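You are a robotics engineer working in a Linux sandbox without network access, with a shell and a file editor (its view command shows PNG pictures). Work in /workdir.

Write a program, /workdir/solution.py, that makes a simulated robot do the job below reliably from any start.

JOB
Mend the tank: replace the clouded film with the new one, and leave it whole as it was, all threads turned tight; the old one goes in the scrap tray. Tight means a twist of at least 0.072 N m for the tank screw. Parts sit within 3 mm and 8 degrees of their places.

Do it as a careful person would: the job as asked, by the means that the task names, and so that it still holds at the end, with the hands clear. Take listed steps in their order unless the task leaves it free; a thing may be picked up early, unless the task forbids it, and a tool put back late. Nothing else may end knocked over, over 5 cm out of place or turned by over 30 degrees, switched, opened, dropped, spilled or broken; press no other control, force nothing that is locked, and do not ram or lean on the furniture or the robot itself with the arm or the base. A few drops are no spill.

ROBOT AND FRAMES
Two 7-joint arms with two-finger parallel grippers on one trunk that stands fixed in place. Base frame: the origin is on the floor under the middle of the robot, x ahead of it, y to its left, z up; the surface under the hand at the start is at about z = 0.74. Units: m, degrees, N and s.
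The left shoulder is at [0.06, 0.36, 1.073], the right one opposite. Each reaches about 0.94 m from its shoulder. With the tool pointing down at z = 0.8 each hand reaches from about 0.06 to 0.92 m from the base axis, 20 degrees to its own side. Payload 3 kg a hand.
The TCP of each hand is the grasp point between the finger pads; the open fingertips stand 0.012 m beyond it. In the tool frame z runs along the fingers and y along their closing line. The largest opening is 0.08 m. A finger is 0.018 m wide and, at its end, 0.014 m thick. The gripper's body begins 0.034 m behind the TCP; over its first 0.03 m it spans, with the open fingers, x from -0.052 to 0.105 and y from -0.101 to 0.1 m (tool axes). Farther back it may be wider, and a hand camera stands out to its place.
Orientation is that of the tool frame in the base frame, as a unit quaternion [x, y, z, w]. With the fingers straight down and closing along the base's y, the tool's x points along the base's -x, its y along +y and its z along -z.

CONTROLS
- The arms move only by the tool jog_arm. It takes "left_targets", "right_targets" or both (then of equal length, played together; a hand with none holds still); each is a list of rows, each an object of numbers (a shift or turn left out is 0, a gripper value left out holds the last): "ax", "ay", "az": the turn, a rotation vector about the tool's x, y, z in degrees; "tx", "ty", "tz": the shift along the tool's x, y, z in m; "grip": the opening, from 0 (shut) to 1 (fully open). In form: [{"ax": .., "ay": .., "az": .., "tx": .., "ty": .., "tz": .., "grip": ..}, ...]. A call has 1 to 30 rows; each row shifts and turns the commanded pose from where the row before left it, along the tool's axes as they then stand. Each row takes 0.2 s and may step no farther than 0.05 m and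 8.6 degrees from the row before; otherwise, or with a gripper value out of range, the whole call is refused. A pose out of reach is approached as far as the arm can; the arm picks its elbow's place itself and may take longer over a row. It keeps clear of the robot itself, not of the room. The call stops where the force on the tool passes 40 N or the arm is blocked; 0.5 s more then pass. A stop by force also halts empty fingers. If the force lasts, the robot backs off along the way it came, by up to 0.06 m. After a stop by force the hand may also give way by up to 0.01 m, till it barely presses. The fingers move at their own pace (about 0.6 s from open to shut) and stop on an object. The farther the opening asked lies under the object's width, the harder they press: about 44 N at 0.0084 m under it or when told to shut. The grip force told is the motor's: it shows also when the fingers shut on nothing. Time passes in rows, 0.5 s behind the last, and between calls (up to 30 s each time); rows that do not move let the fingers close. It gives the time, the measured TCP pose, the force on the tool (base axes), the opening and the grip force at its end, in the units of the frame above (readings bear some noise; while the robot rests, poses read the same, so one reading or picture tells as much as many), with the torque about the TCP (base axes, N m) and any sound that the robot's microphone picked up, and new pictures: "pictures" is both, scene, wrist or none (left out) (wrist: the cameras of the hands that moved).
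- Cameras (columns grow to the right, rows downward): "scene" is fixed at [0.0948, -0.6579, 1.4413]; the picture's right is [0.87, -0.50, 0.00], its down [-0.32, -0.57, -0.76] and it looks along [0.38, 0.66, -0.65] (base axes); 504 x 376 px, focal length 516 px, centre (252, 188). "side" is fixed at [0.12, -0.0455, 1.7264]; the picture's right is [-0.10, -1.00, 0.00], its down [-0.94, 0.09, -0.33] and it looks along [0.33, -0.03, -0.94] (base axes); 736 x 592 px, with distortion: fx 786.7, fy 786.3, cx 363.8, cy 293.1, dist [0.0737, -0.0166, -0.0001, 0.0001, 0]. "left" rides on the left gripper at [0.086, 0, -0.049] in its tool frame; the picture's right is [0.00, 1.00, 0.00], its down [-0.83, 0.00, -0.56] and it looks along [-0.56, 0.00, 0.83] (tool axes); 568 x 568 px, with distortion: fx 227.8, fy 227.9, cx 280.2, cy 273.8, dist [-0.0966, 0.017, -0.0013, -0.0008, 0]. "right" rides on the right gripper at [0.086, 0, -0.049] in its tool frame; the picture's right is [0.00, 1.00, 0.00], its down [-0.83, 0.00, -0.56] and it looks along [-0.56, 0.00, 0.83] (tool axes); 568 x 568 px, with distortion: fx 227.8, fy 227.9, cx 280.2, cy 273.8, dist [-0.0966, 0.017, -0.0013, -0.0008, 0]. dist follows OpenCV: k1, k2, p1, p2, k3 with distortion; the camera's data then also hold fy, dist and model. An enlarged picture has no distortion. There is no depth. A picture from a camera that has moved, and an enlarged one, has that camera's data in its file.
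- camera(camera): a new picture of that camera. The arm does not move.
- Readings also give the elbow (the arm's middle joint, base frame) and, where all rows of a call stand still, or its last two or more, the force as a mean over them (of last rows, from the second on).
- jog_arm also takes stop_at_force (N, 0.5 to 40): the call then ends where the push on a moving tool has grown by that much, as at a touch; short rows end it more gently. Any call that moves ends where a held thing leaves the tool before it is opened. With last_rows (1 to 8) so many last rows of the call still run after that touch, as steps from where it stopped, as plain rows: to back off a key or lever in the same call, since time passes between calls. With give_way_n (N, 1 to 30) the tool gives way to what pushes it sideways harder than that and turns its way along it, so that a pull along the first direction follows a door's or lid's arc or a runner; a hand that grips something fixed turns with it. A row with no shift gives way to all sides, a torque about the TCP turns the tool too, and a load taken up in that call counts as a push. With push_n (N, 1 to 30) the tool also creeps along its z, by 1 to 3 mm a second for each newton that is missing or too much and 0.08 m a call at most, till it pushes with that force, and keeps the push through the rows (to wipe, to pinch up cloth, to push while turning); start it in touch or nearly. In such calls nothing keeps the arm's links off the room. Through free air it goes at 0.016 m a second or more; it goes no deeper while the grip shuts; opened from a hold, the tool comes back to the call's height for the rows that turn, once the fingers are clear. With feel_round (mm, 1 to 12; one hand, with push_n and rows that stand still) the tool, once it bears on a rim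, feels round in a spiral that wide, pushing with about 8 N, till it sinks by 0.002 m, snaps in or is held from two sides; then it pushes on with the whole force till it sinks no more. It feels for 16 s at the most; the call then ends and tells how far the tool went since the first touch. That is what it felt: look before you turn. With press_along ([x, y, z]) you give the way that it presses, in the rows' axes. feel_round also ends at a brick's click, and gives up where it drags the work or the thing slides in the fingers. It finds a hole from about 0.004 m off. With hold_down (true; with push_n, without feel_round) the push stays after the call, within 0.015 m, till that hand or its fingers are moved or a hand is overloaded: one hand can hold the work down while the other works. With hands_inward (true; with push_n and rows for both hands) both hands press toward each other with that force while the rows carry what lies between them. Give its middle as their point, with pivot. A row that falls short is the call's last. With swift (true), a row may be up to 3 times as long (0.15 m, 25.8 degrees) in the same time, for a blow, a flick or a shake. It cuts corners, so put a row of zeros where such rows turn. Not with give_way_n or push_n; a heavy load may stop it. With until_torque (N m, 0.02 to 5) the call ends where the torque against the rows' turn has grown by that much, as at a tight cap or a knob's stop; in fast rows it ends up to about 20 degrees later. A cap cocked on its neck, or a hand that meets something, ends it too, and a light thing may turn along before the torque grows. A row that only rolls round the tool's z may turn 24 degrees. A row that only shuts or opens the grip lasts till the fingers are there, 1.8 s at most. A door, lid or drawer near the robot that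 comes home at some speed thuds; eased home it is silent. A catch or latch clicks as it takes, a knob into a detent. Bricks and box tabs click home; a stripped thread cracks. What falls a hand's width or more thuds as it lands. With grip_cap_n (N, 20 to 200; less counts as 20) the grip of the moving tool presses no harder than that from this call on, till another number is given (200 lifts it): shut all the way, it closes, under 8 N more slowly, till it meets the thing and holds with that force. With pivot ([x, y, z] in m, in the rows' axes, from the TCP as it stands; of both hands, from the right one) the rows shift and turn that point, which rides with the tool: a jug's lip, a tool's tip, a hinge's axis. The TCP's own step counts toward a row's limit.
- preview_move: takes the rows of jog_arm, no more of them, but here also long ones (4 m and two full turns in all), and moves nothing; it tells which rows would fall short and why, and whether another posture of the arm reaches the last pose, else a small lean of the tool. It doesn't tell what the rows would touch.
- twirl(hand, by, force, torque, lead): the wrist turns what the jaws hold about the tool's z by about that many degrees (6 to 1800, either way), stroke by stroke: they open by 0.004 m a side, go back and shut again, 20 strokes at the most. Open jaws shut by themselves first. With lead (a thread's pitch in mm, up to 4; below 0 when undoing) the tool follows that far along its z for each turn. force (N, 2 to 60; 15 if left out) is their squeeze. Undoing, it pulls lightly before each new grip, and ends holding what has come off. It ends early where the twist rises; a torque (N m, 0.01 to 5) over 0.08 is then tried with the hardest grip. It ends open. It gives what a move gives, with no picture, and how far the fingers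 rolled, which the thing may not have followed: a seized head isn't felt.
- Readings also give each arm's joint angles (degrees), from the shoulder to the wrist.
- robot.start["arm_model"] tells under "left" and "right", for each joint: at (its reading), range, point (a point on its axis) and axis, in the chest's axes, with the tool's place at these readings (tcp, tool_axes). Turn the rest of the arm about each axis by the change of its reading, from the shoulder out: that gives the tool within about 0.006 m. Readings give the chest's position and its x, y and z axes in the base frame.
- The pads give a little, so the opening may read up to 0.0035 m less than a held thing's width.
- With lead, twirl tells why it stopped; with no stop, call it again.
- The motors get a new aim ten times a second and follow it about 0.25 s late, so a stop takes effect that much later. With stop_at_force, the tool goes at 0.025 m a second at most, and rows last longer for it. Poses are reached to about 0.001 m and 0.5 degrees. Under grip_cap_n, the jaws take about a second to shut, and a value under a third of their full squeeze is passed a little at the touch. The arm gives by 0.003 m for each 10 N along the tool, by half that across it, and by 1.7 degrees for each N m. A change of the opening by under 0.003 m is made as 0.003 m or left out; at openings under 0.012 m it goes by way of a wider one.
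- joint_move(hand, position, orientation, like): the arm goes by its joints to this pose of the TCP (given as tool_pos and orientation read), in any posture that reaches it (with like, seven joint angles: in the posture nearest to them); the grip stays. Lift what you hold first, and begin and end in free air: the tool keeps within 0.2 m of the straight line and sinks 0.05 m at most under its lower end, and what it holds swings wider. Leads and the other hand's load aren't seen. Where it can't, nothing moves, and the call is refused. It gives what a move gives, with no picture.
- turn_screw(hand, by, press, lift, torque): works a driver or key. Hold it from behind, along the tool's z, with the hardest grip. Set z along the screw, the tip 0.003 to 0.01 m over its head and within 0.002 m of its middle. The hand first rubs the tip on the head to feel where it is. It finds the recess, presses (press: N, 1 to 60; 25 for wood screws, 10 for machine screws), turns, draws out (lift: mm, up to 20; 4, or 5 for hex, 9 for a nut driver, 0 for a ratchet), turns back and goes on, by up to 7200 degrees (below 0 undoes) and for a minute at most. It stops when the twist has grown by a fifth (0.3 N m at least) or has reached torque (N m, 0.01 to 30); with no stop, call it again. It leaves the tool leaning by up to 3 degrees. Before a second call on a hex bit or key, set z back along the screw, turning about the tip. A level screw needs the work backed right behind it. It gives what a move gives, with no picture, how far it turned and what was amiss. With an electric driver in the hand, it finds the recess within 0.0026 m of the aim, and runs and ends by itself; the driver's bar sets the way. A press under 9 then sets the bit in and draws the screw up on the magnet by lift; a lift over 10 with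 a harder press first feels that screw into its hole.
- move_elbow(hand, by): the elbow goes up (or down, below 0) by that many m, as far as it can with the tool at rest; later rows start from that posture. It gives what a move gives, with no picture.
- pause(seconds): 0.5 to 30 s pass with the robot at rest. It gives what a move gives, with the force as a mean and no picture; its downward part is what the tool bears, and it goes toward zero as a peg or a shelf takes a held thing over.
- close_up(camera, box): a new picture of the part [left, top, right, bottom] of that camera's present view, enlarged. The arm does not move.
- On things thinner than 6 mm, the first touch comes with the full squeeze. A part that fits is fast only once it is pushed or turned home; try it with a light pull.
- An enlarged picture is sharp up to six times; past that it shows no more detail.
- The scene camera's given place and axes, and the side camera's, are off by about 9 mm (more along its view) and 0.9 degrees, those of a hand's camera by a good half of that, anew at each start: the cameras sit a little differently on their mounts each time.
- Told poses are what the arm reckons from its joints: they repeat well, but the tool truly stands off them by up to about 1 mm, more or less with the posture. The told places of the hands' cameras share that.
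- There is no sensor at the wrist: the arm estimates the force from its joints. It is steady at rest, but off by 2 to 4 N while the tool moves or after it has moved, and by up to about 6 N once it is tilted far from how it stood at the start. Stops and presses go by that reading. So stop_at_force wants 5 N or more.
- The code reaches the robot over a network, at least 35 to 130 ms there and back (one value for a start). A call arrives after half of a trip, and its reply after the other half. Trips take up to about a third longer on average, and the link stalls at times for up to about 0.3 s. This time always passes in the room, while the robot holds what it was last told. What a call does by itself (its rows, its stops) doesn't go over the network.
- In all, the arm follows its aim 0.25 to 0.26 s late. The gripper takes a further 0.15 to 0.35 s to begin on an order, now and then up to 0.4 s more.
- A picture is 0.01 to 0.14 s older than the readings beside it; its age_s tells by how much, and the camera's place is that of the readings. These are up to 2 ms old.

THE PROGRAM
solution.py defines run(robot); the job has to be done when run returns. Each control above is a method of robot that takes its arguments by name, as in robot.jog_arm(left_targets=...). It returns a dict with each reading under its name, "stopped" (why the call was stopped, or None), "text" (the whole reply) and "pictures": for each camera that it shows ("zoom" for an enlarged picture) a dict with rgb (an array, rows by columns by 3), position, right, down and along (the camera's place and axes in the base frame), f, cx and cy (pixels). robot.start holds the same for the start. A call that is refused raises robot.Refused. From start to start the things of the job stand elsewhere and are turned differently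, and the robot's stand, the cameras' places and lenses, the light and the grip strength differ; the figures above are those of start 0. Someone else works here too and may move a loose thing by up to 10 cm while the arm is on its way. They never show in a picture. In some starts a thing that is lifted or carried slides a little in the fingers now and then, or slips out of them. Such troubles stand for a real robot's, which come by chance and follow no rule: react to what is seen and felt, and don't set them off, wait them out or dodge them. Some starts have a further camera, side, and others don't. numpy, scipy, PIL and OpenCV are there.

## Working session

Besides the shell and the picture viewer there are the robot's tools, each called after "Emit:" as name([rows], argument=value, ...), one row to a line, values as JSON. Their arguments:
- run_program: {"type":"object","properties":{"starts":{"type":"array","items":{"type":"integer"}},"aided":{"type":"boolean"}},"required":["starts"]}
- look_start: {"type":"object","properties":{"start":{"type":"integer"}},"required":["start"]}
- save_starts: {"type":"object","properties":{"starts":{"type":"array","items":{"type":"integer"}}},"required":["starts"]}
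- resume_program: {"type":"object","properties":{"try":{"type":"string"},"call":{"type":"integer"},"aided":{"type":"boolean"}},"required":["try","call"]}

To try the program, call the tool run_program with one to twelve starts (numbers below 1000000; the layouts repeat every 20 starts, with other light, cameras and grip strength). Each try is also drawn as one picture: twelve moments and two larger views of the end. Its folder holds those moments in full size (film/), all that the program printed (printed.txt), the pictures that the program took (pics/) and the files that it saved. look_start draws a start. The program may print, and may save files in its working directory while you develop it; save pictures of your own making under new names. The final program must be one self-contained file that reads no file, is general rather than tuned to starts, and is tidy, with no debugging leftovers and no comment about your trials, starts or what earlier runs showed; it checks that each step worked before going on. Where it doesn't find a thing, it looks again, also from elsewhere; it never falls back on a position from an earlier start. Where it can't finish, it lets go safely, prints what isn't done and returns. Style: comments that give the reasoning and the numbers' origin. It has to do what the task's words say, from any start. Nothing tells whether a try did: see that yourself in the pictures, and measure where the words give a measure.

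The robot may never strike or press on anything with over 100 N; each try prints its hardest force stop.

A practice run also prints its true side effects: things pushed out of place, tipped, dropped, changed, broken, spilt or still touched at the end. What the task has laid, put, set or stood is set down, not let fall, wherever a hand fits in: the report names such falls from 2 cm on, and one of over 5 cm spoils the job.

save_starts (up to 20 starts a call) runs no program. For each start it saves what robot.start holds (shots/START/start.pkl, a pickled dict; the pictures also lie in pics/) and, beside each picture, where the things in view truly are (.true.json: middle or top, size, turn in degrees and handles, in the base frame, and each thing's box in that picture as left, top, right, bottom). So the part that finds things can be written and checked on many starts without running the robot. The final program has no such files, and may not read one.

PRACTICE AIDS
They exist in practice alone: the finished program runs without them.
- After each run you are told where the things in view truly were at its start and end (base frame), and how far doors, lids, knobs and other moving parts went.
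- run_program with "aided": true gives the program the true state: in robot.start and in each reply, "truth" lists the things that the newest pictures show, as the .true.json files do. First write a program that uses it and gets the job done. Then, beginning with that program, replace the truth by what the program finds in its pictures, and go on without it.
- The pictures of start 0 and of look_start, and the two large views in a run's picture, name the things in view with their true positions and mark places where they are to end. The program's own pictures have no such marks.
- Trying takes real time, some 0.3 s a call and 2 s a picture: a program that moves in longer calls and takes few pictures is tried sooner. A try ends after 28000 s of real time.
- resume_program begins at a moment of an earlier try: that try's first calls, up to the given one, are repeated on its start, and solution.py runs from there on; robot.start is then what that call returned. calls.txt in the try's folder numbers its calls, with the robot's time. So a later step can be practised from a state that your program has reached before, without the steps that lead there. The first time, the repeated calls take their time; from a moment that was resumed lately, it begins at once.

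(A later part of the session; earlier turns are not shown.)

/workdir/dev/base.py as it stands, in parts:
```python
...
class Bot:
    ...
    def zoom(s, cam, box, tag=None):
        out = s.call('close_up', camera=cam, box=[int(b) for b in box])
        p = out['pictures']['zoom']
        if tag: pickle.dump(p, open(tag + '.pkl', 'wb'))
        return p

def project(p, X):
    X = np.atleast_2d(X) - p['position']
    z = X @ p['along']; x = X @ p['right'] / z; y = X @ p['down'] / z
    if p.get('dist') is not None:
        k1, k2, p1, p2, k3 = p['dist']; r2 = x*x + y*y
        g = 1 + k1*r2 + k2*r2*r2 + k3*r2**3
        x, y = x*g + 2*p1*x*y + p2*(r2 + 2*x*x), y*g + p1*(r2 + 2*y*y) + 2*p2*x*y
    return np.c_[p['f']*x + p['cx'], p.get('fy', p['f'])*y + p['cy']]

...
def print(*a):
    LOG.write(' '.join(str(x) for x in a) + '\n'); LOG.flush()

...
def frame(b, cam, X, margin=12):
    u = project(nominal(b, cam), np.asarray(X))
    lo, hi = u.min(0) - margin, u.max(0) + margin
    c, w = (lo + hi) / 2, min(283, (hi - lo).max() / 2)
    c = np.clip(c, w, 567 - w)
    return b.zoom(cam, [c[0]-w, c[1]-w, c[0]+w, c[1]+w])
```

View /workdir/v/a.png

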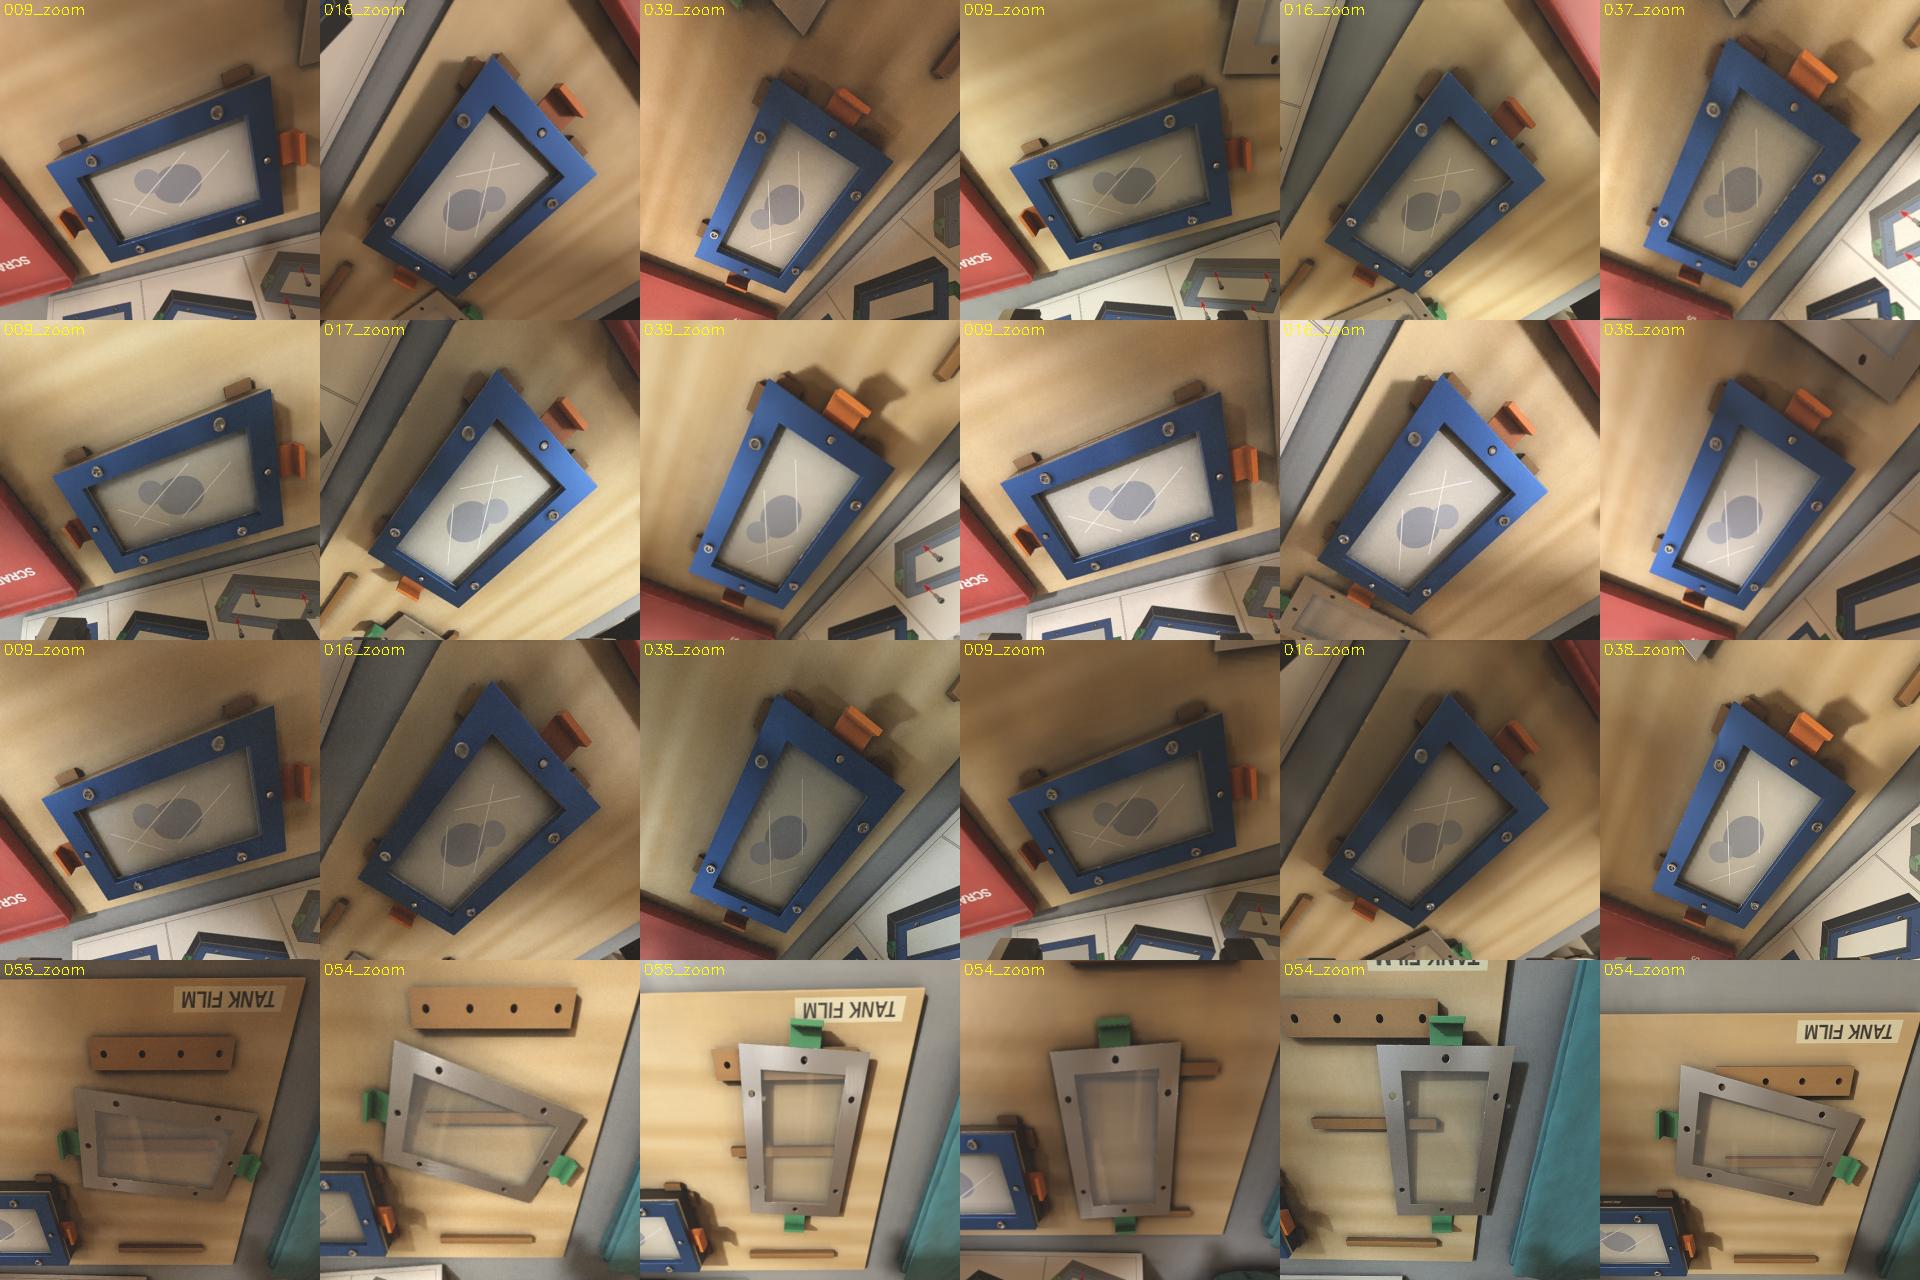

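```bash
cd /workdir; cat > dev/p1_geom.py <<'E'
import cv2
import numpy as np
from scipy.ndimage import gaussian_filter1d
from scipy.optimize import least_squares
from scipy.spatial.transform import Rotation

MM = 0.001

# ---------------------------------------------------------------------------
# Sizes.  Parts were measured in close-ups; the hand's come from its data sheet.
# A part's frame has its origin in the middle of its top face, x along its long
# side and z up.  Poses are 4 x 4 matrices in the base frame.
# ---------------------------------------------------------------------------
TABLE_Z = 0.74
BOARD_Z = TABLE_Z + 9 * MM
HALF_L, HALF_W = 88 * MM, 56 * MM        # body, film frame and ring share this outline
BODY_H, FILM_H, RING_H = 26 * MM, 3 * MM, 8 * MM
RING_WINDOW = (70 * MM, 38 * MM)
FILM_WINDOW = (68 * MM, 36 * MM)
SCREW_XY = [(50 * MM, 47 * MM), (-50 * MM, -47 * MM), (50 * MM, -47 * MM), (-50 * MM, 47 * MM)]  # crosswise
PIN_XY = [(79 * MM, 0.0), (-79 * MM, 0.0)]
HOLE_R = 3.3 * MM
TAB_X, TAB_HALF_W, TAB_T, TAB_TOP = 104 * MM, 13 * MM, 4 * MM, 13 * MM
TRAY_HALF, TRAY_H, TRAY_FLOOR = (117.5 * MM, 75 * MM), 22 * MM, 4 * MM
TIP = 12 * MM                            # the fingertips stand this far beyond the TCP
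DOWN = np.diag([-1.0, 1.0, -1.0])        # fingers down, closing along the base's y


def pose(p=(0, 0, 0), R=None):
    M = np.eye(4)
    M[:3, 3] = p
    if R is not None:
        M[:3, :3] = R
    return M


def rot(axis, degrees):
    return Rotation.from_euler(axis, degrees, degrees=True).as_matrix()


def nudge(v):
    """The pose of a shift v[:3] (m) and a rotation vector v[3:] (rad)."""
    return pose(v[:3], Rotation.from_rotvec(v[3:]).as_matrix())


def raised(M, dz):
    return pose((0, 0, dz)) @ M


def carry(M, points):
    return np.asarray(points, float) @ M[:3, :3].T + M[:3, 3]


def inv(M):
    return np.linalg.inv(M)


def heading(M):
    """Where the x axis points, in degrees about the vertical."""
    return np.degrees(np.arctan2(M[1, 0], M[0, 0]))


def tilt(M):
    return np.degrees(np.arccos(np.clip(abs(M[2, 2]), 0, 1)))


def level(M):
    return pose(M[:3, 3], rot('z', heading(M)))


def wrap(degrees, period=360):
    return (degrees + period / 2) % period - period / 2


def angle_between(A, B):
    return np.degrees(Rotation.from_matrix(A[:3, :3].T @ B[:3, :3]).magnitude())


def corners(half_x=HALF_L, half_y=HALF_W, z=0.0):
    return np.array([[half_x, half_y, z], [-half_x, half_y, z], [-half_x, -half_y, z], [half_x, -half_y, z]])


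def gap(A, B):
    """How far the corners of a frame-shaped part move between two poses."""
    return np.linalg.norm(carry(A, corners()) - carry(B, corners()), axis=1).max()


def facing(M, like):
    """The parts look the same after half a turn: pick the turn nearer to `like`."""
    return M if M[:3, 0] @ like[:3, 0] >= 0 else M @ pose(R=rot('z', 180))


# The hand camera in the tool frame, as the data sheet gives it (columns: right, down, along).
CAMERA = pose((0.086, 0, -0.049), np.array([[0, -0.828, -0.5607], [1, 0, 0], [0, -0.5607, 0.828]]))
CAMERA[:3, :3] = Rotation.from_matrix(CAMERA[:3, :3]).as_matrix()


E
cat > dev/p2_fit.py <<'E'
# ---------------------------------------------------------------------------
# Pictures, and fitting a part's edges to them
# ---------------------------------------------------------------------------
class View:
    """A picture from a hand camera; `mount` corrects the camera's told pose."""

    def __init__(self, picture, mount=None, opening=0.08):
        self.rgb = np.asarray(picture['rgb'], np.float32)
        axes = np.column_stack([picture[k] for k in ('right', 'down', 'along')])
        self.told = pose(picture['position'], Rotation.from_matrix(axes).as_matrix())
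        self.tool = self.told @ inv(CAMERA)
        self.mount = np.eye(4) if mount is None else mount
        self.opening = opening
        self.focal = np.array([picture['f'], picture.get('fy', picture['f'])], float)
        self.centre = np.array([picture['cx'], picture['cy']], float)
        self.dist = picture.get('dist')

    @property
    def eye(self):
        return self.told @ self.mount

    def project(self, points):
        q = carry(inv(self.eye), points)
        x, y = (q[..., i] / np.maximum(q[..., 2], 1e-3) for i in (0, 1))
        if self.dist is not None:
            k1, k2, p1, p2, k3 = self.dist
            r2 = np.minimum(x * x + y * y, 4.0)
            g = 1 + r2 * (k1 + r2 * (k2 + r2 * k3))
            x, y = (x * g + 2 * p1 * x * y + p2 * (r2 + 2 * x * x),
                    y * g + p1 * (r2 + 2 * y * y) + 2 * p2 * x * y)
        return np.stack([x, y], -1) * self.focal + self.centre

    def shows(self, points, margin=3):
        """Which points lie in the picture and are not hidden by the hand itself."""
        u = self.project(points)
        size = np.array(self.rgb.shape[1::-1])
        seen = ((u > margin) & (u < size - 1 - margin)).all(-1)
        eye = carry(inv(self.tool), self.eye[:3, 3])
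        ray = carry(inv(self.tool), points) - eye
        seen &= ray[..., 2] > -0.45 * ray[..., 0]          # the gripper's body hides flatter rays
        ray = np.where(np.abs(ray) < 1e-9, 1e-9, ray)
        for side in (-1, 1):                               # each finger as two boxes: pad and shank
            for z0, z1, y0, y1 in ((-0.012, TIP + MM, -MM, 0.016), (-0.04, -0.008, 0.002, 0.03)):
                a = (np.array([-0.011, side * (self.opening / 2 + y0), z0]) - eye) / ray
                b = (np.array([0.011, side * (self.opening / 2 + y1), z1]) - eye) / ray
                enter, leave = np.minimum(a, b).max(-1), np.maximum(a, b).min(-1)
                seen &= (enter > leave) | (enter > 1)
        return seen

    def colours(self, pixels):
        u = np.asarray(pixels, np.float32)
        return cv2.remap(self.rgb, u[..., 0], u[..., 1], cv2.INTER_LINEAR, borderMode=cv2.BORDER_REPLICATE)


def blueness(rgb):
    """Logarithms of channel ratios hardly change between light and shade."""
    r, g, b = np.moveaxis(np.log(rgb + 8), -1, 0)
    return np.minimum(b - r, 2.5 * (b - g))


def greenness(rgb):
    r, g, b = np.moveaxis(np.log(rgb + 8), -1, 0)
    return np.minimum(g - r, g - b + 0.05)


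def redness(rgb):
    r, g, b = np.moveaxis(np.log(rgb + 8), -1, 0)
    return r - g - np.maximum(g - b, 0)


def orangeness(rgb):
    r, g, b = np.moveaxis(np.log(rgb + 8), -1, 0)
    return np.minimum(r - g, 2 * (g - b))


class Edges:
    """Points along a part's edges, each with its direction and the normals of its two faces.

    With a `hue`, only the outline counts, and only where that hue lies on its inner side."""

    def __init__(self, hue=None):
        self.hue = hue
        self.rows = []

    def line(self, a, b, face1, face2, weight=1.0, keep=None):
        a, b = np.array(a, float), np.array(b, float)
        length = np.linalg.norm(b - a)
        count = max(2, int(length / (2.5 * MM)))
        for s in np.linspace(1.5 * MM, length - 1.5 * MM, count) / length:
            p = a + s * (b - a)
            if keep is None or keep(p):
                self.rows.append([*p, *(b - a) / length, *face1, *face2, weight])

    def rectangle(self, half, z, up=1, inward=False, keep=None):
        c = corners(*half, z)
        for i, out in enumerate(([0, 1, 0], [-1, 0, 0], [0, -1, 0], [1, 0, 0])):
            self.line(c[i], c[(i + 1) % 4], (0, 0, up), np.array(out) * (-1 if inward else 1), keep=keep)

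    def circle(self, xy, radius, z, inward=False, weight=1.0):
        for a in np.linspace(0, 2 * np.pi, 12, endpoint=False):
            out = np.array([np.cos(a), np.sin(a), 0])
            self.rows.append([*(np.array([*xy, z]) + radius * out), -out[1], out[0], 0,
                              0, 0, 1, *(-out if inward else out), weight])


def ring_edges():
    model = Edges(blueness)
    for z, up in ((0, 1), (-RING_H, -1)):
        model.rectangle((HALF_L, HALF_W), z, up)
        model.rectangle(RING_WINDOW, z, up, inward=True)
    return model


def film_edges():
    model = Edges()

    def beside_tab(p):
        return abs(p[1]) > TAB_HALF_W + 4 * MM
    for z, up in ((0, 1), (-FILM_H, -1)):
        model.rectangle((HALF_L, HALF_W), z, up, keep=beside_tab)
    model.rectangle(FILM_WINDOW, 0, inward=True)
    for xy in SCREW_XY + PIN_XY:
        model.circle(xy, HOLE_R, 0, inward=True)
    for end in (-1, 1):                                    # the top of each tab
        for out in (-1, 1):
            x = end * TAB_X + out * TAB_T / 2
            model.line((x, -TAB_HALF_W, TAB_TOP), (x, TAB_HALF_W, TAB_TOP), (0, 0, 1), (out, 0, 0))
            model.line((end * (HALF_L + 2 * MM), out * TAB_HALF_W, 0), (end * (TAB_X - 2 * MM), out * TAB_HALF_W, 0),
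                       (0, 0, 1), (0, out, 0))
    return model


def edge_profiles(view, model, M, reach):
    """Edge strength across each visible model point, out to `reach` (m) on both sides.

    Returns the strengths, their spacing in pixels, how each point's offset changes with
    a nudge of the pose, the points' weights and their pixels per metre."""
    rows = np.array(model.rows)
    local, along, face1, face2, weight = rows[:, :3], rows[:, 3:6], rows[:, 6:9], rows[:, 9:12], rows[:, 12]
    sight = carry(inv(M), view.eye[:3, 3]) - local
    front1, front2 = (sight * face1).sum(1) > 0, (sight * face2).sum(1) > 0
    use = (front1 != front2) if model.hue else (front1 | front2)
    use &= view.shows(carry(M, local))
    if not use.any():
        return None
    local, along, outward, weight = local[use], along[use], (face1 + face2)[use], weight[use]
    u = view.project(carry(M, local))
    step = 1e-5

    def slope(shift):
        return (view.project(carry(M, local + step * shift)) - u) / step
    tangent = slope(along)
    scale = np.linalg.norm(tangent, axis=1)
    tangent /= scale[:, None]
    normal = tangent[:, ::-1] * [1, -1]
    normal *= np.sign((slope(outward) * normal).sum(1) + 1e-12)[:, None]
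    moves = list(np.eye(3)) + [np.cross(axis, local) for axis in np.eye(3)]
    jacobian = np.column_stack([(slope(m) * normal).sum(1) for m in moves])
    spacing = np.maximum(0.5, reach * scale / 40)
    offsets = np.arange(-48, 49)[None, :, None] * spacing[:, None, None]
    line = u[:, None] + offsets * normal[:, None]
    rgb = np.mean([view.colours(line + (k * 0.4 * MM * scale[:, None] * tangent)[:, None]) for k in range(-2, 3)], 0)
    # The square root evens out the contrast in light and shade; colour counts double,
    # since a grey frame can be as bright as the wood under it.
    root = np.sqrt(rgb + 4)
    grey = root.mean(-1, keepdims=True)
    strength = np.linalg.norm(gaussian_filter1d(grey + 2 * (root - grey), 1.8, axis=1, order=1), axis=-1)
    if model.hue:
        hue = gaussian_filter1d(model.hue(rgb), 1.5, axis=1)
        strength *= np.clip((np.roll(hue, 5, 1) - np.roll(hue, -5, 1)) / 0.25, 0, 1)
    strength = strength[:, 8:-8]
    strength /= strength.max(1, keepdims=True) * 0.5 + strength + 0.06
    return strength, spacing, jacobian, weight, scale


def peaks_of(strength, spacing):
    """The four strongest edges of each profile: offsets in pixels, and strengths."""
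    left, mid, right = strength[:, :-2], strength[:, 1:-1], strength[:, 2:]
    height = np.where((mid > left) & (mid >= right) & (mid > 0.2), mid, 0)
    best = np.argsort(-height, 1)[:, :4]
    left, mid, right, height = (np.take_along_axis(a, best, 1) for a in (left, mid, right, height))
    place = best + 1 - strength.shape[1] // 2 + np.clip(0.5 * (right - left) / (2 * mid - left - right + 1e-9), -1, 1)
    return place * spacing[:, None], height


def fit_edges(views, model, M, reach=4 * MM, slack=(4 * MM, 3.0), flat=False):
    """The pose near M that best lays the model's edges on edges in the pictures.

    `slack` (m, degrees) says how far off M may be; `flat` keeps its height and tilt.
    Returns the pose and the share of the visible points that lie on an edge."""
    prior = np.array([slack[0]] * 3 + [np.radians(slack[1])] * 3)
    if flat:
        prior[2:5] = 1e-6
    random = np.random.default_rng(0)
    share = 0.0
    for search in (reach, max(reach / 3, 1.5 * MM), 1.2 * MM):
        found = [p for p in (edge_profiles(v, model, M, search) for v in views) if p is not None]
        if not found or sum(len(p[0]) for p in found) < 25:
            return M, 0.0
        strength, spacing, jacobian, weight, scale = (np.concatenate(a) for a in zip(*found))
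        place, height = peaks_of(strength, spacing)
        J = jacobian * prior
        width = np.maximum(np.maximum(0.8, spacing * 1.2), 0.2 * MM * scale)

        def match(steps, widen):
            miss = (place[None] - (steps @ J.T)[:, :, None]) / (widen * width[None, :, None])
            return height[None] * np.exp(-0.5 * miss ** 2)

        def merit(steps, widen):
            return match(steps, widen).max(2) @ weight - 0.5 * (steps ** 2).sum(1)

        def polish(step):
            for widen in (2.5, 2, 1.5, 1.5, 1, 1, 1):
                m = match(step[None], widen)[0]
                target = np.take_along_axis(place, m.argmax(1)[:, None], 1)[:, 0]
                w = m.max(1) * weight / width ** 2
                step = np.linalg.solve(J.T @ (J * w[:, None]) + np.eye(6), J.T @ (w * target))
            return step
        # Shadows and the faces' lower edges run beside the true ones, so poses are first
        # drawn from random picks of edge points, and only the best few are polished.
        steps = np.zeros((1, 6))
        if search > 1.2 * MM:
            pick = random.integers(len(J), size=(1500, 7))
            which = (height[pick] ** 2 * random.random((1500, 7, 4)) ** 2).argmax(2)
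            A = J[pick] * (height[pick, which] > 0)[..., None] / width[pick][..., None]
            b = place[pick, which] / width[pick]
            At = A.transpose(0, 2, 1)
            drawn = np.linalg.solve(At @ A + np.eye(6), At @ b[..., None])[..., 0]
            steps = np.vstack([steps, drawn[np.argsort(-merit(drawn, 2))[:12]]])
        steps = np.array([polish(s) for s in steps])
        step = steps[merit(steps, 1).argmax()]
        share = float(np.average(match(step[None], 1)[0].max(1) > 0.2, weights=weight))
        M = M @ nudge(step * prior)
    return M, share


def calibrate(views, ring_poses):
    """The camera's true mount and the ring's pose, from fits made in several hand poses.

    Each fit gives the ring as seen from the camera; the right mount makes them all agree."""
    seen = [inv(v.eye) @ M for v, M in zip(views, ring_poses)]

    def misses(x):
        mount, ring = nudge(x[:6]), ring_poses[0] @ nudge(x[6:])
        apart = [carry(v.told @ mount @ s, corners()) - carry(ring, corners()) for v, s in zip(views, seen)]
        # The mount is off by about 5 mm and 0.5 degrees; told poses by some 0.3 mm.
        return np.r_[np.ravel(apart) / (0.3 * MM), x[:3] / (5 * MM), x[3:6] / np.radians(0.7)]
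    result = least_squares(misses, np.zeros(12), x_scale=0.01, loss='soft_l1', f_scale=2.0)
    spread = np.sqrt(np.mean(result.fun[:-6] ** 2)) * 0.3 * MM
    return nudge(result.x[:6]), ring_poses[0] @ nudge(result.x[6:]), spread


E
cat > dev/off.py <<'E'
import json, glob, sys, time, os
for f in ('p1_geom','p2_fit','p3_find'):
    if os.path.exists(f'/workdir/dev/{f}.py'): exec(open(f'/workdir/dev/{f}.py').read())
np.set_printoptions(precision=2, suppress=True, linewidth=200)
def load(f, mount=None, opening=0.08):
    p = json.load(open(f[:-4] + '.json')); p['rgb'] = cv2.imread(f)[:, :, ::-1]
    return View(p, mount, opening)
def truths(s):
    th = {}
    for f in glob.glob(f'/workdir/shots/{s % 20}/pics/*.true.json'):
        for t in json.load(open(f))['things']:
            if 'centre' in t: th[t['name']] = t
    return th
def draw(v, model, M, k=1):
    im = cv2.resize(np.ascontiguousarray(v.rgb[:, :, ::-1].astype(np.uint8)), None, fx=k, fy=k, interpolation=cv2.INTER_CUBIC)
    rows = np.array(model.rows); P = carry(M, rows[:, :3])
    sight = carry(inv(M), v.eye[:3, 3]) - rows[:, :3]
    f1, f2 = (sight * rows[:, 6:9]).sum(1) > 0, (sight * rows[:, 9:12]).sum(1) > 0
    use = ((f1 != f2) if model.hue else (f1 | f2)) & v.shows(P)
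    for u in (v.project(P[use]) + .5) * k - .5: cv2.circle(im, tuple(np.round(u * 16).astype(int)), 12, (0, 255, 255), -1, cv2.LINE_AA, 4)
    return im
def sheet(name, ims, cols, size=None):
    if size: ims = [cv2.resize(i, (size, size), interpolation=cv2.INTER_AREA) for i in ims]
    ims = list(ims)
    while len(ims) % cols: ims.append(np.zeros_like(ims[0]))
    cv2.imwrite(name, np.vstack([np.hstack(ims[i:i+cols]) for i in range(0, len(ims), cols)]))
def vec(M): return np.r_[M[:3, 3] * 1000, Rotation.from_matrix(M[:3, :3]).as_rotvec(degrees=True)]
E
cat > dev/t1.py <<'E'
exec(open('/workdir/dev/off.py').read())
import pickle
RING = ring_edges(); mounts = {}
for s in (0, 1, 2, 3, 8, 9):
    T = pose(np.array(truths(s)['blue clamp ring']['centre']) + [0, 0, 0.004], rot('z', 90))
    Z = sorted(glob.glob(f'runs/008_start{s}/pics/*zoom.png'))
    for h, fs in (('right', Z[:6]), ('left', Z[6:12])):
        vs = [load(f) for f in fs]; t = time.time()
        fits = [fit_edges([v], RING, T, 16 * MM, (8 * MM, 2)) for v in vs]
        m, R, sp = calibrate(vs, [f[0] for f in fits]); mounts[s, h] = m
        print(s, h, np.array([f[1] for f in fits]), 'mount', vec(m), 'ring err', vec(inv(T) @ R), 'spread %.2f' % (sp * 1000), '%.1fs' % (time.time() - t))
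        if s == 0:
            for v, f in zip(vs, fits): print('     ', vec(inv(T) @ v.told @ m @ inv(v.eye) @ f[0]))
pickle.dump(mounts, open('dev/mounts.pkl', 'wb'))
E
python3 dev/t1.py
```

```text
0 right [0.88 0.97 0.92 0.8  0.98 0.97] mount [-3.03 -3.89  4.14 -0.08 -0.38  0.2 ] ring err [-0.73 -0.61  0.72  0.08  0.16 -0.16] spread 0.35 1.9s
      [-0.93 -0.42  0.95  0.09 -0.16 -0.15]
      [-0.98 -0.84  0.68 -0.24  0.11 -0.14]
      [-0.85 -0.53  0.68  0.41  0.03 -0.12]
      [-0.42 -0.56  0.71  0.15  0.41 -0.14]
      [-0.69 -0.3   1.29  0.16  0.52 -0.26]
      [-0.47 -1.04  0.35 -0.01  0.15 -0.18]
0 left [0.99 0.98 0.95 0.92 0.97 0.97] mount [ -0.37  -4.45 -12.37  -0.4   -0.29   0.17] ring err [-0.17  0.15  0.94  0.1   0.07 -0.25] spread 0.42 1.6s
      [ 0.01  0.21  1.31  0.04  0.48 -0.35]
      [-0.33  0.31  1.01 -0.27 -0.12 -0.25]
      [-0.02  0.02  0.89  0.49  0.16 -0.18]
      [-0.4   0.09  0.9   0.09  0.05 -0.21]
      [-0.14  0.66  1.69  0.22 -0.38 -0.25]
      [-0.11 -0.39  0.36 -0.1   0.09 -0.24]
1 right [0.97 0.99 0.98 0.92 0.98 0.97] mount [-1.48 -5.   -9.51 -0.42 -0.06 -0.13] ring err [ 0.65  1.61  0.97 -0.06  0.02 -0.36] spread 0.44 1.5s
1 left [0.79 0.9  0.87 0.82 0.78 0.91] mount [ 0.22  3.43  7.43 -0.73  0.47 -0.58] ring err [ 0.43  0.75 -0.21 -0.2   0.16  0.76] spread 1.11 1.7s
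2 right [0.98 0.99 0.9  0.92 0.99 0.97] mount [-4.86  2.41 -1.31 -0.51 -0.49 -0.13] ring err [ 1.57  0.86  0.21  0.05  0.1  -0.1 ] spread 0.37 1.7s
2 left [0.93 0.9  0.97 0.74 0.88 0.95] mount [ 1.1   0.96 -3.17 -0.26 -0.3   0.7 ] ring err [ 0.9   0.85  0.82  0.15  0.15 -0.15] spread 0.38 1.5s
3 right [0.9  0.99 0.95 0.93 0.98 0.98] mount [ 3.81 -0.84  2.51 -0.03 -0.74  0.39] ring err [ 2.06 -0.9   0.62 -0.01 -0.   -0.29] spread 0.39 2.4s
3 left [0.86 0.85 0.94 0.89 0.86 0.97] mount [ 0.79  3.57 -2.33  0.49 -0.6   0.7 ] ring err [ 0.34  0.34  0.17  0.22  0.03 -0.36] spread 0.39 1.4s
8 right [0.95 0.99 0.97 0.87 0.95 0.98] mount [-1.25  0.21 10.45  0.11 -0.65  0.05] ring err [ 1.94 -0.47  0.84 -0.17  0.05 -0.36] spread 0.26 1.8s
8 left [0.99 0.99 0.98 0.93 0.96 0.98] mount [-2.34  0.63  2.42  0.21 -0.28 -0.54] ring err [ 1.    0.96  0.47 -0.06 -0.09  0.05] spread 0.29 1.4s
9 right [0.92 0.99 0.99 0.95 0.92 0.96] mount [-1.38  1.87 -5.   -0.64  0.08 -0.32] ring err [-0.13 -1.22  2.12 -0.25  0.26  0.1 ] spread 0.39 1.6s
9 left [0.98 1.   0.98 0.97 0.99 0.98] mount [-0.84  2.97 -5.66 -0.11 -0.31  0.37] ring err [-0.72  0.62  0.74  0.06  0.   -0.44] spread 0.35 2.0s
```

```bash
cd /workdir; cat > dev/t2.py <<'E'
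exec(open('/workdir/dev/off.py').read())
import pickle
mounts = pickle.load(open('dev/mounts.pkl', 'rb'))
def solve_dims(items, model, classes, names):
    # items: (view, M); classes(row)->dict name->direction of shift
    rows = np.array(model.rows); K = len(names); H = np.zeros((K, K)); g = np.zeros(K); cnt = np.zeros(K)
    for v, M in items:
        Js, Ds, rs = [], [], []
        sight = carry(inv(M), v.eye[:3, 3]) - rows[:, :3]
        f1, f2 = (sight * rows[:, 6:9]).sum(1) > 0, (sight * rows[:, 9:12]).sum(1) > 0
        use = ((f1 != f2) if model.hue else (f1 | f2)) & v.shows(carry(M, rows[:, :3]))
        st, sp, J, w, sc = edge_profiles(v, model, M, 1.5 * MM)
        pl, he = peaks_of(st, sp)
        m = he * np.exp(-0.5 * (pl / (0.7 * MM * sc[:, None])) ** 2); r = np.take_along_axis(pl, m.argmax(1)[:, None], 1)[:, 0]; ok = m.max(1) > 0.2
        D = np.zeros((len(r), K))
        for i, row in enumerate(rows[use]):
            for n, d in classes(row).items(): D[i, names.index(n)] = J[i, :3] @ d
        J, D, r = J[ok], D[ok], r[ok]
        P = np.eye(len(r)) - J @ np.linalg.pinv(J)
        H += D.T @ P @ D; g += D.T @ P @ r; cnt += (D != 0).sum(0)
    x = np.linalg.solve(H + np.eye(K) * 1e5, g)
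    print({n: (round(a * 1000, 2), int(c)) for n, a, c in zip(names, x, cnt)})
def cls(row):
    p = row[:3]; n = row[9:12]; out = {}
    inner = p[:2] @ n[:2] < 0
    if inner: out['in_x' if abs(n[0]) > .5 else 'in_y'] = -n
    elif abs(n[1]) > .5: out['out_y'] = n
    if p[2] < -0.001: out['h_in' if inner else 'h_out'] = np.array([0, 0, -1.])
    return out
if __name__ == '__main__':
    RING = ring_edges(); items = []; ims = []
    for s in (0, 1, 2, 3, 8, 9):
        T = pose(np.array(truths(s)['blue clamp ring']['centre']) + [0, 0, 0.004], rot('z', 90))
        Z = sorted(glob.glob(f'runs/008_start{s}/pics/*zoom.png'))
        for h, fs in (('right', Z[:6]), ('left', Z[6:12])):
            for f in fs:
                v = load(f, mounts[s, h]); M, q = fit_edges([v], RING, T, 5 * MM, (3 * MM, 1)); items.append((v, M))
                if (s, h) in ((1, 'left'),): ims.append(draw(v, RING, M))
    solve_dims(items, RING, cls, ['in_x', 'in_y', 'out_y', 'h_in', 'h_out'])
    sheet('v/a.png', ims, 3)
E
python3 dev/t2.py
```

```text
{'in_x': (np.float64(-0.01), 4191), 'in_y': (np.float64(0.01), 7791), 'out_y': (np.float64(0.11), 9970), 'h_in': (np.float64(-0.99), 8439), 'h_out': (np.float64(-0.75), 2785)}
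```

View /workdir/v/a.png

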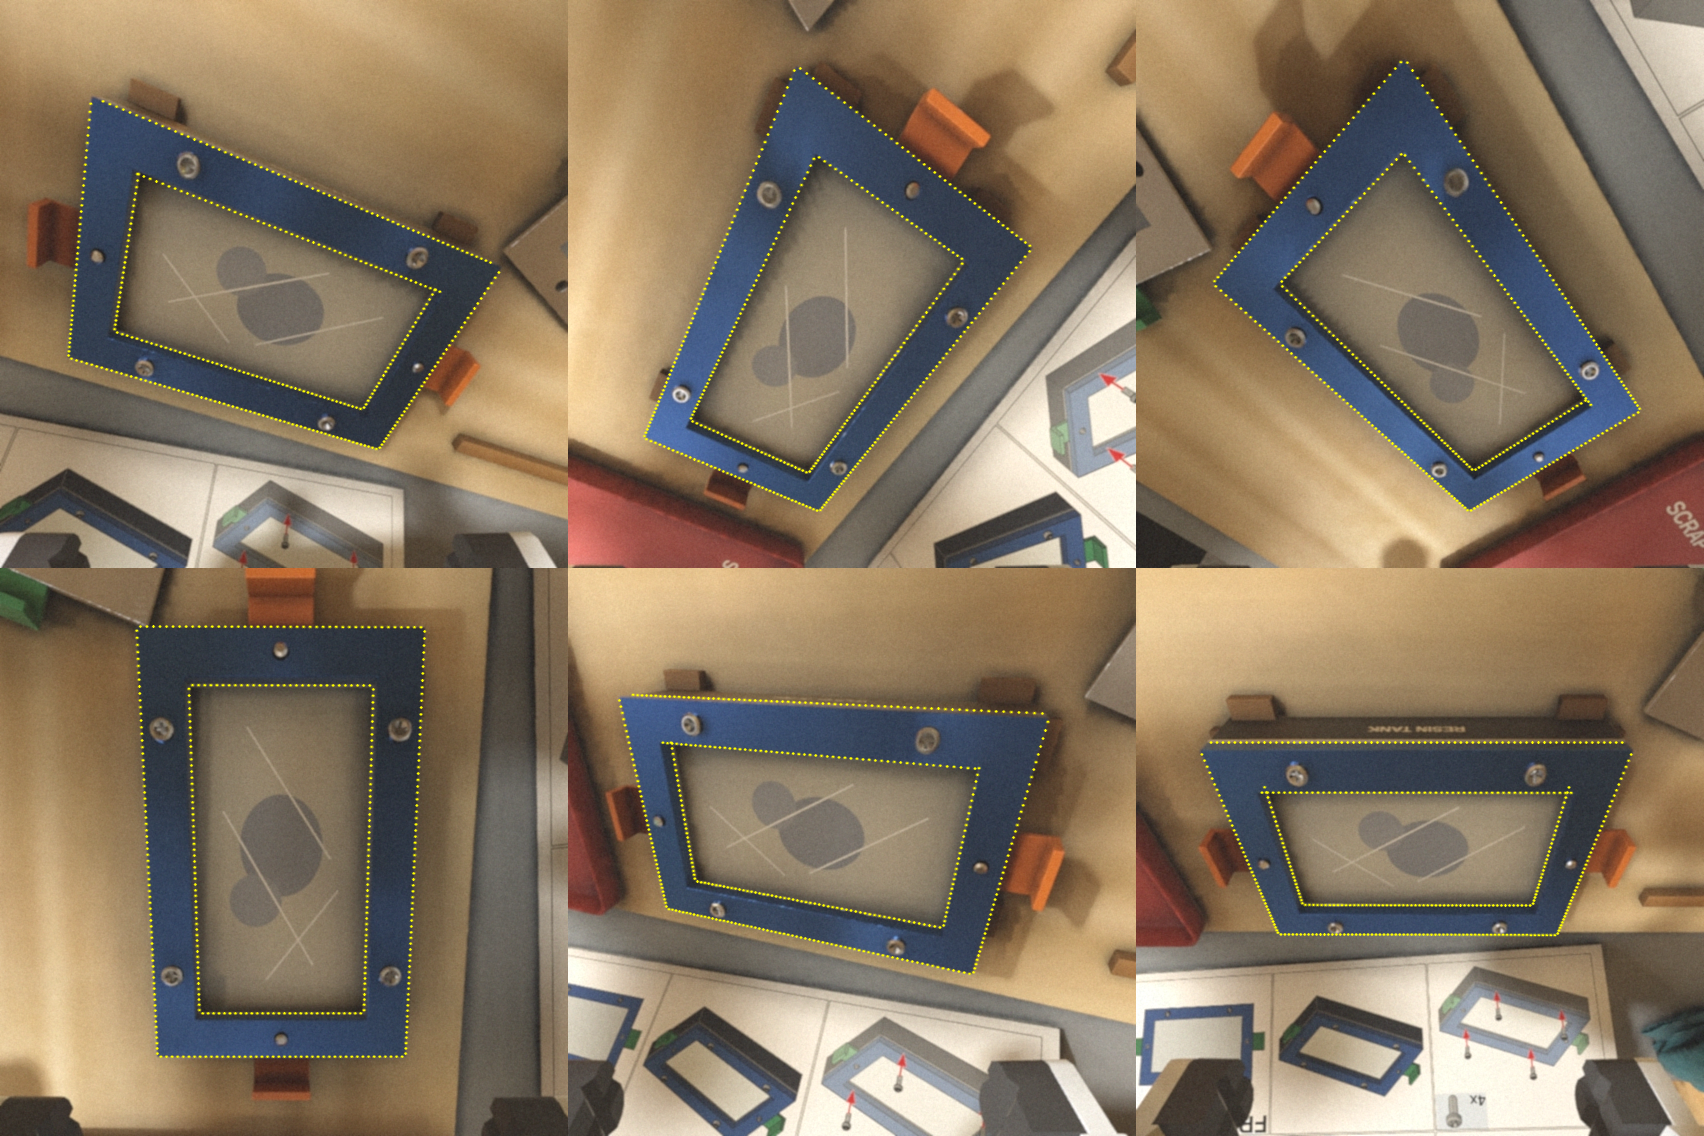

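```bash
cd /workdir; sed -i 's/BODY_H, FILM_H, RING_H = 26 \* MM, 3 \* MM, 8 \* MM/BODY_H, FILM_H, RING_H = 26 * MM, 3 * MM, 7 * MM/' dev/p1_geom.py; python3 dev/t1.py; python3 dev/t2.py
cat > dev/t3.py <<'E'
__name__ = 'x'
exec(open('/workdir/dev/t2.py').read())
FILM = film_edges(); items = []; ims = []
for s in (0, 1, 2, 3, 8, 9):
    t = truths(s)['film']
    T = pose(np.array(t['centre']) + [0, 0, -0.005], rot('z', t['yaw']))
    f = sorted(glob.glob(f'runs/008_start{s}/pics/*zoom.png'))[-1]
    v = load(f, mounts[s, 'left']); M, q = fit_edges([v], FILM, T, 8 * MM, (4 * MM, 4)); items.append((v, M))
    print(s, q, vec(inv(T) @ M), t['tilt']); ims.append(draw(v, FILM, M))
sheet('v/a.png', ims, 3)
def cf(row):
    p = row[:3]; n = row[9:12]
    if abs(p[0]) > 0.0885:
        if p[2] > 0.005: return {'tab_x': np.array([np.sign(p[0]), 0, 0]), 'tab_z': np.array([0, 0, 1.]), 'tab_t': n}
        return {'tab_w': n}
    for c in SCREW_XY + PIN_XY:
        if np.linalg.norm(p[:2] - c) < 0.005:
            k = 'pin' if c[1] == 0 else 'scr'
            return {k + '_r': -n, k + '_x': np.array([np.sign(p[0]), 0, 0]), **({'scr_y': np.array([0, np.sign(p[1]), 0])} if k == 'scr' else {})}
    return cls(row)
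solve_dims(items, FILM, cf, ['in_x', 'in_y', 'out_y', 'h_out', 'tab_x', 'tab_z', 'tab_t', 'tab_w', 'pin_r', 'pin_x', 'scr_r', 'scr_x', 'scr_y'])
E
python3 dev/t3.py | sed 's/np.float64//g'
```

```text
0 right [0.99 0.99 0.94 0.8  0.98 0.98] mount [-3.   -3.93  4.26 -0.11 -0.35  0.11] ring err [-0.71 -0.59  0.69  0.05  0.17 -0.08] spread 0.26 1.8s
      [-0.86 -0.57  0.75 -0.05 -0.11 -0.01]
      [-0.84 -0.81  0.61  0.03  0.17 -0.05]
      [-0.78 -0.64  0.97  0.1   0.12 -0.1 ]
      [-0.56 -0.43  0.59  0.11  0.23 -0.05]
      [-0.6  -0.36  1.03  0.08  0.56 -0.23]
      [-0.65 -0.72  0.44  0.03  0.12 -0.06]
0 left [0.99 1.   1.   0.85 0.99 0.97] mount [ -1.07  -5.73 -11.72  -0.62  -0.01  -0.25] ring err [-0.2   0.03 -0.05 -0.05  0.15  0.26] spread 0.26 1.5s
      [ 0.08  0.24  0.2  -0.18  0.45  0.11]
      [-0.3   0.19  0.02 -0.31  0.    0.28]
      [-0.12 -0.05 -0.1   0.45  0.28  0.32]
      [-0.29  0.02  0.12 -0.15  0.08  0.24]
      [-0.21 -0.08 -0.15 -0.01  0.14  0.26]
      [-0.35 -0.12 -0.33 -0.12  0.05  0.32]
1 right [0.95 0.99 1.   0.8  0.96 0.97] mount [-1.7  -5.02 -9.25 -0.41  0.03 -0.26] ring err [ 0.61  1.57  0.6  -0.07 -0.04 -0.18] spread 0.23 1.3s
1 left [0.82 0.99 0.99 0.76 0.93 0.98] mount [ 1.68  4.36  7.48 -0.58 -0.11  0.04] ring err [ 0.1   1.    0.32  0.08 -0.09 -0.01] spread 0.31 1.3s
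2 right [0.98 1.   0.95 0.88 0.98 0.97] mount [-4.59  2.41 -1.24 -0.55 -0.51 -0.25] ring err [ 1.65  0.84  0.27 -0.02  0.14 -0.  ] spread 0.28 1.5s
2 left [0.94 1.   0.99 0.76 0.98 0.98] mount [ 0.95  0.76 -2.72 -0.27 -0.19  0.44] ring err [0.83 0.8  0.32 0.13 0.09 0.13] spread 0.35 1.3s
3 right [0.98 1.   0.99 0.88 0.98 0.98] mount [ 3.54 -0.72  2.4  -0.02 -0.61  0.19] ring err [ 2.   -0.81  0.69 -0.02 -0.   -0.05] spread 0.30 1.4s
3 left [0.96 0.99 0.99 0.81 0.98 0.98] mount [ 0.28  2.69 -1.78  0.34 -0.37  0.28] ring err [ 0.22  0.32 -0.54  0.07  0.04  0.13] spread 0.36 1.3s
8 right [0.99 0.99 0.98 0.91 0.96 0.98] mount [-1.52  0.19 10.49  0.09 -0.52 -0.13] ring err [ 1.92 -0.38  0.77 -0.15  0.02 -0.13] spread 0.21 1.3s
8 left [0.97 1.   1.   0.89 0.99 0.98] mount [-2.16  0.55  2.8   0.22 -0.32 -0.56] ring err [ 0.96  0.93 -0.01 -0.01 -0.09  0.06] spread 0.22 1.3s
9 right [0.96 1.   0.99 0.96 0.94 0.98] mount [-1.24  0.76 -3.6  -0.72 -0.05 -0.03] ring err [-0.18 -1.31  0.41 -0.11  0.19 -0.21] spread 0.19 1.4s
9 left [0.99 1.   0.98 0.85 0.99 0.98] mount [-1.06  2.33 -4.98 -0.19 -0.17  0.06] ring err [-0.82  0.59 -0.11  0.04 -0.   -0.08] spread 0.28 1.3s
{'in_x': (np.float64(0.1), 4233), 'in_y': (np.float64(0.01), 7845), 'out_y': (np.float64(0.1), 9959), 'h_in': (np.float64(-0.15), 8428), 'h_out': (np.float64(0.11), 2767)}
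0 0.7188612099644128 [-0.51  0.93  0.59  6.86  0.88  0.34] 7
1 0.7046263345195729 [ 0.18 -1.77  0.46 -5.45 -2.28 -0.39] 5
2 0.7145593869731801 [ 0.78 -0.6   1.35  0.2  -1.32  0.17] 1
3 0.6626016260162602 [ 0.28 -0.3   0.52 -0.19 -0.4   0.07] 0
8 0.7413793103448276 [-1.03  0.68  0.66 -1.84  4.1   0.61] 4
9 0.8345195729537367 [-1.46 -0.36  0.28  0.87  0.28 -0.15] 1
{'in_x': ((0.42), 125), 'in_y': ((0.06), 268), 'out_y': ((0.13), 1041), 'h_out': ((-2.71), 269), 'tab_x': ((0.01), 229), 'tab_z': ((-0.35), 229), 'tab_t': ((-0.08), 229), 'tab_w': ((0.09), 95), 'pin_r': ((-0.43), 129), 'pin_x': ((0.02), 121), 'scr_r': ((-0.41), 266), 'scr_x': ((0.03), 253), 'scr_y': ((0.04), 246)}
```

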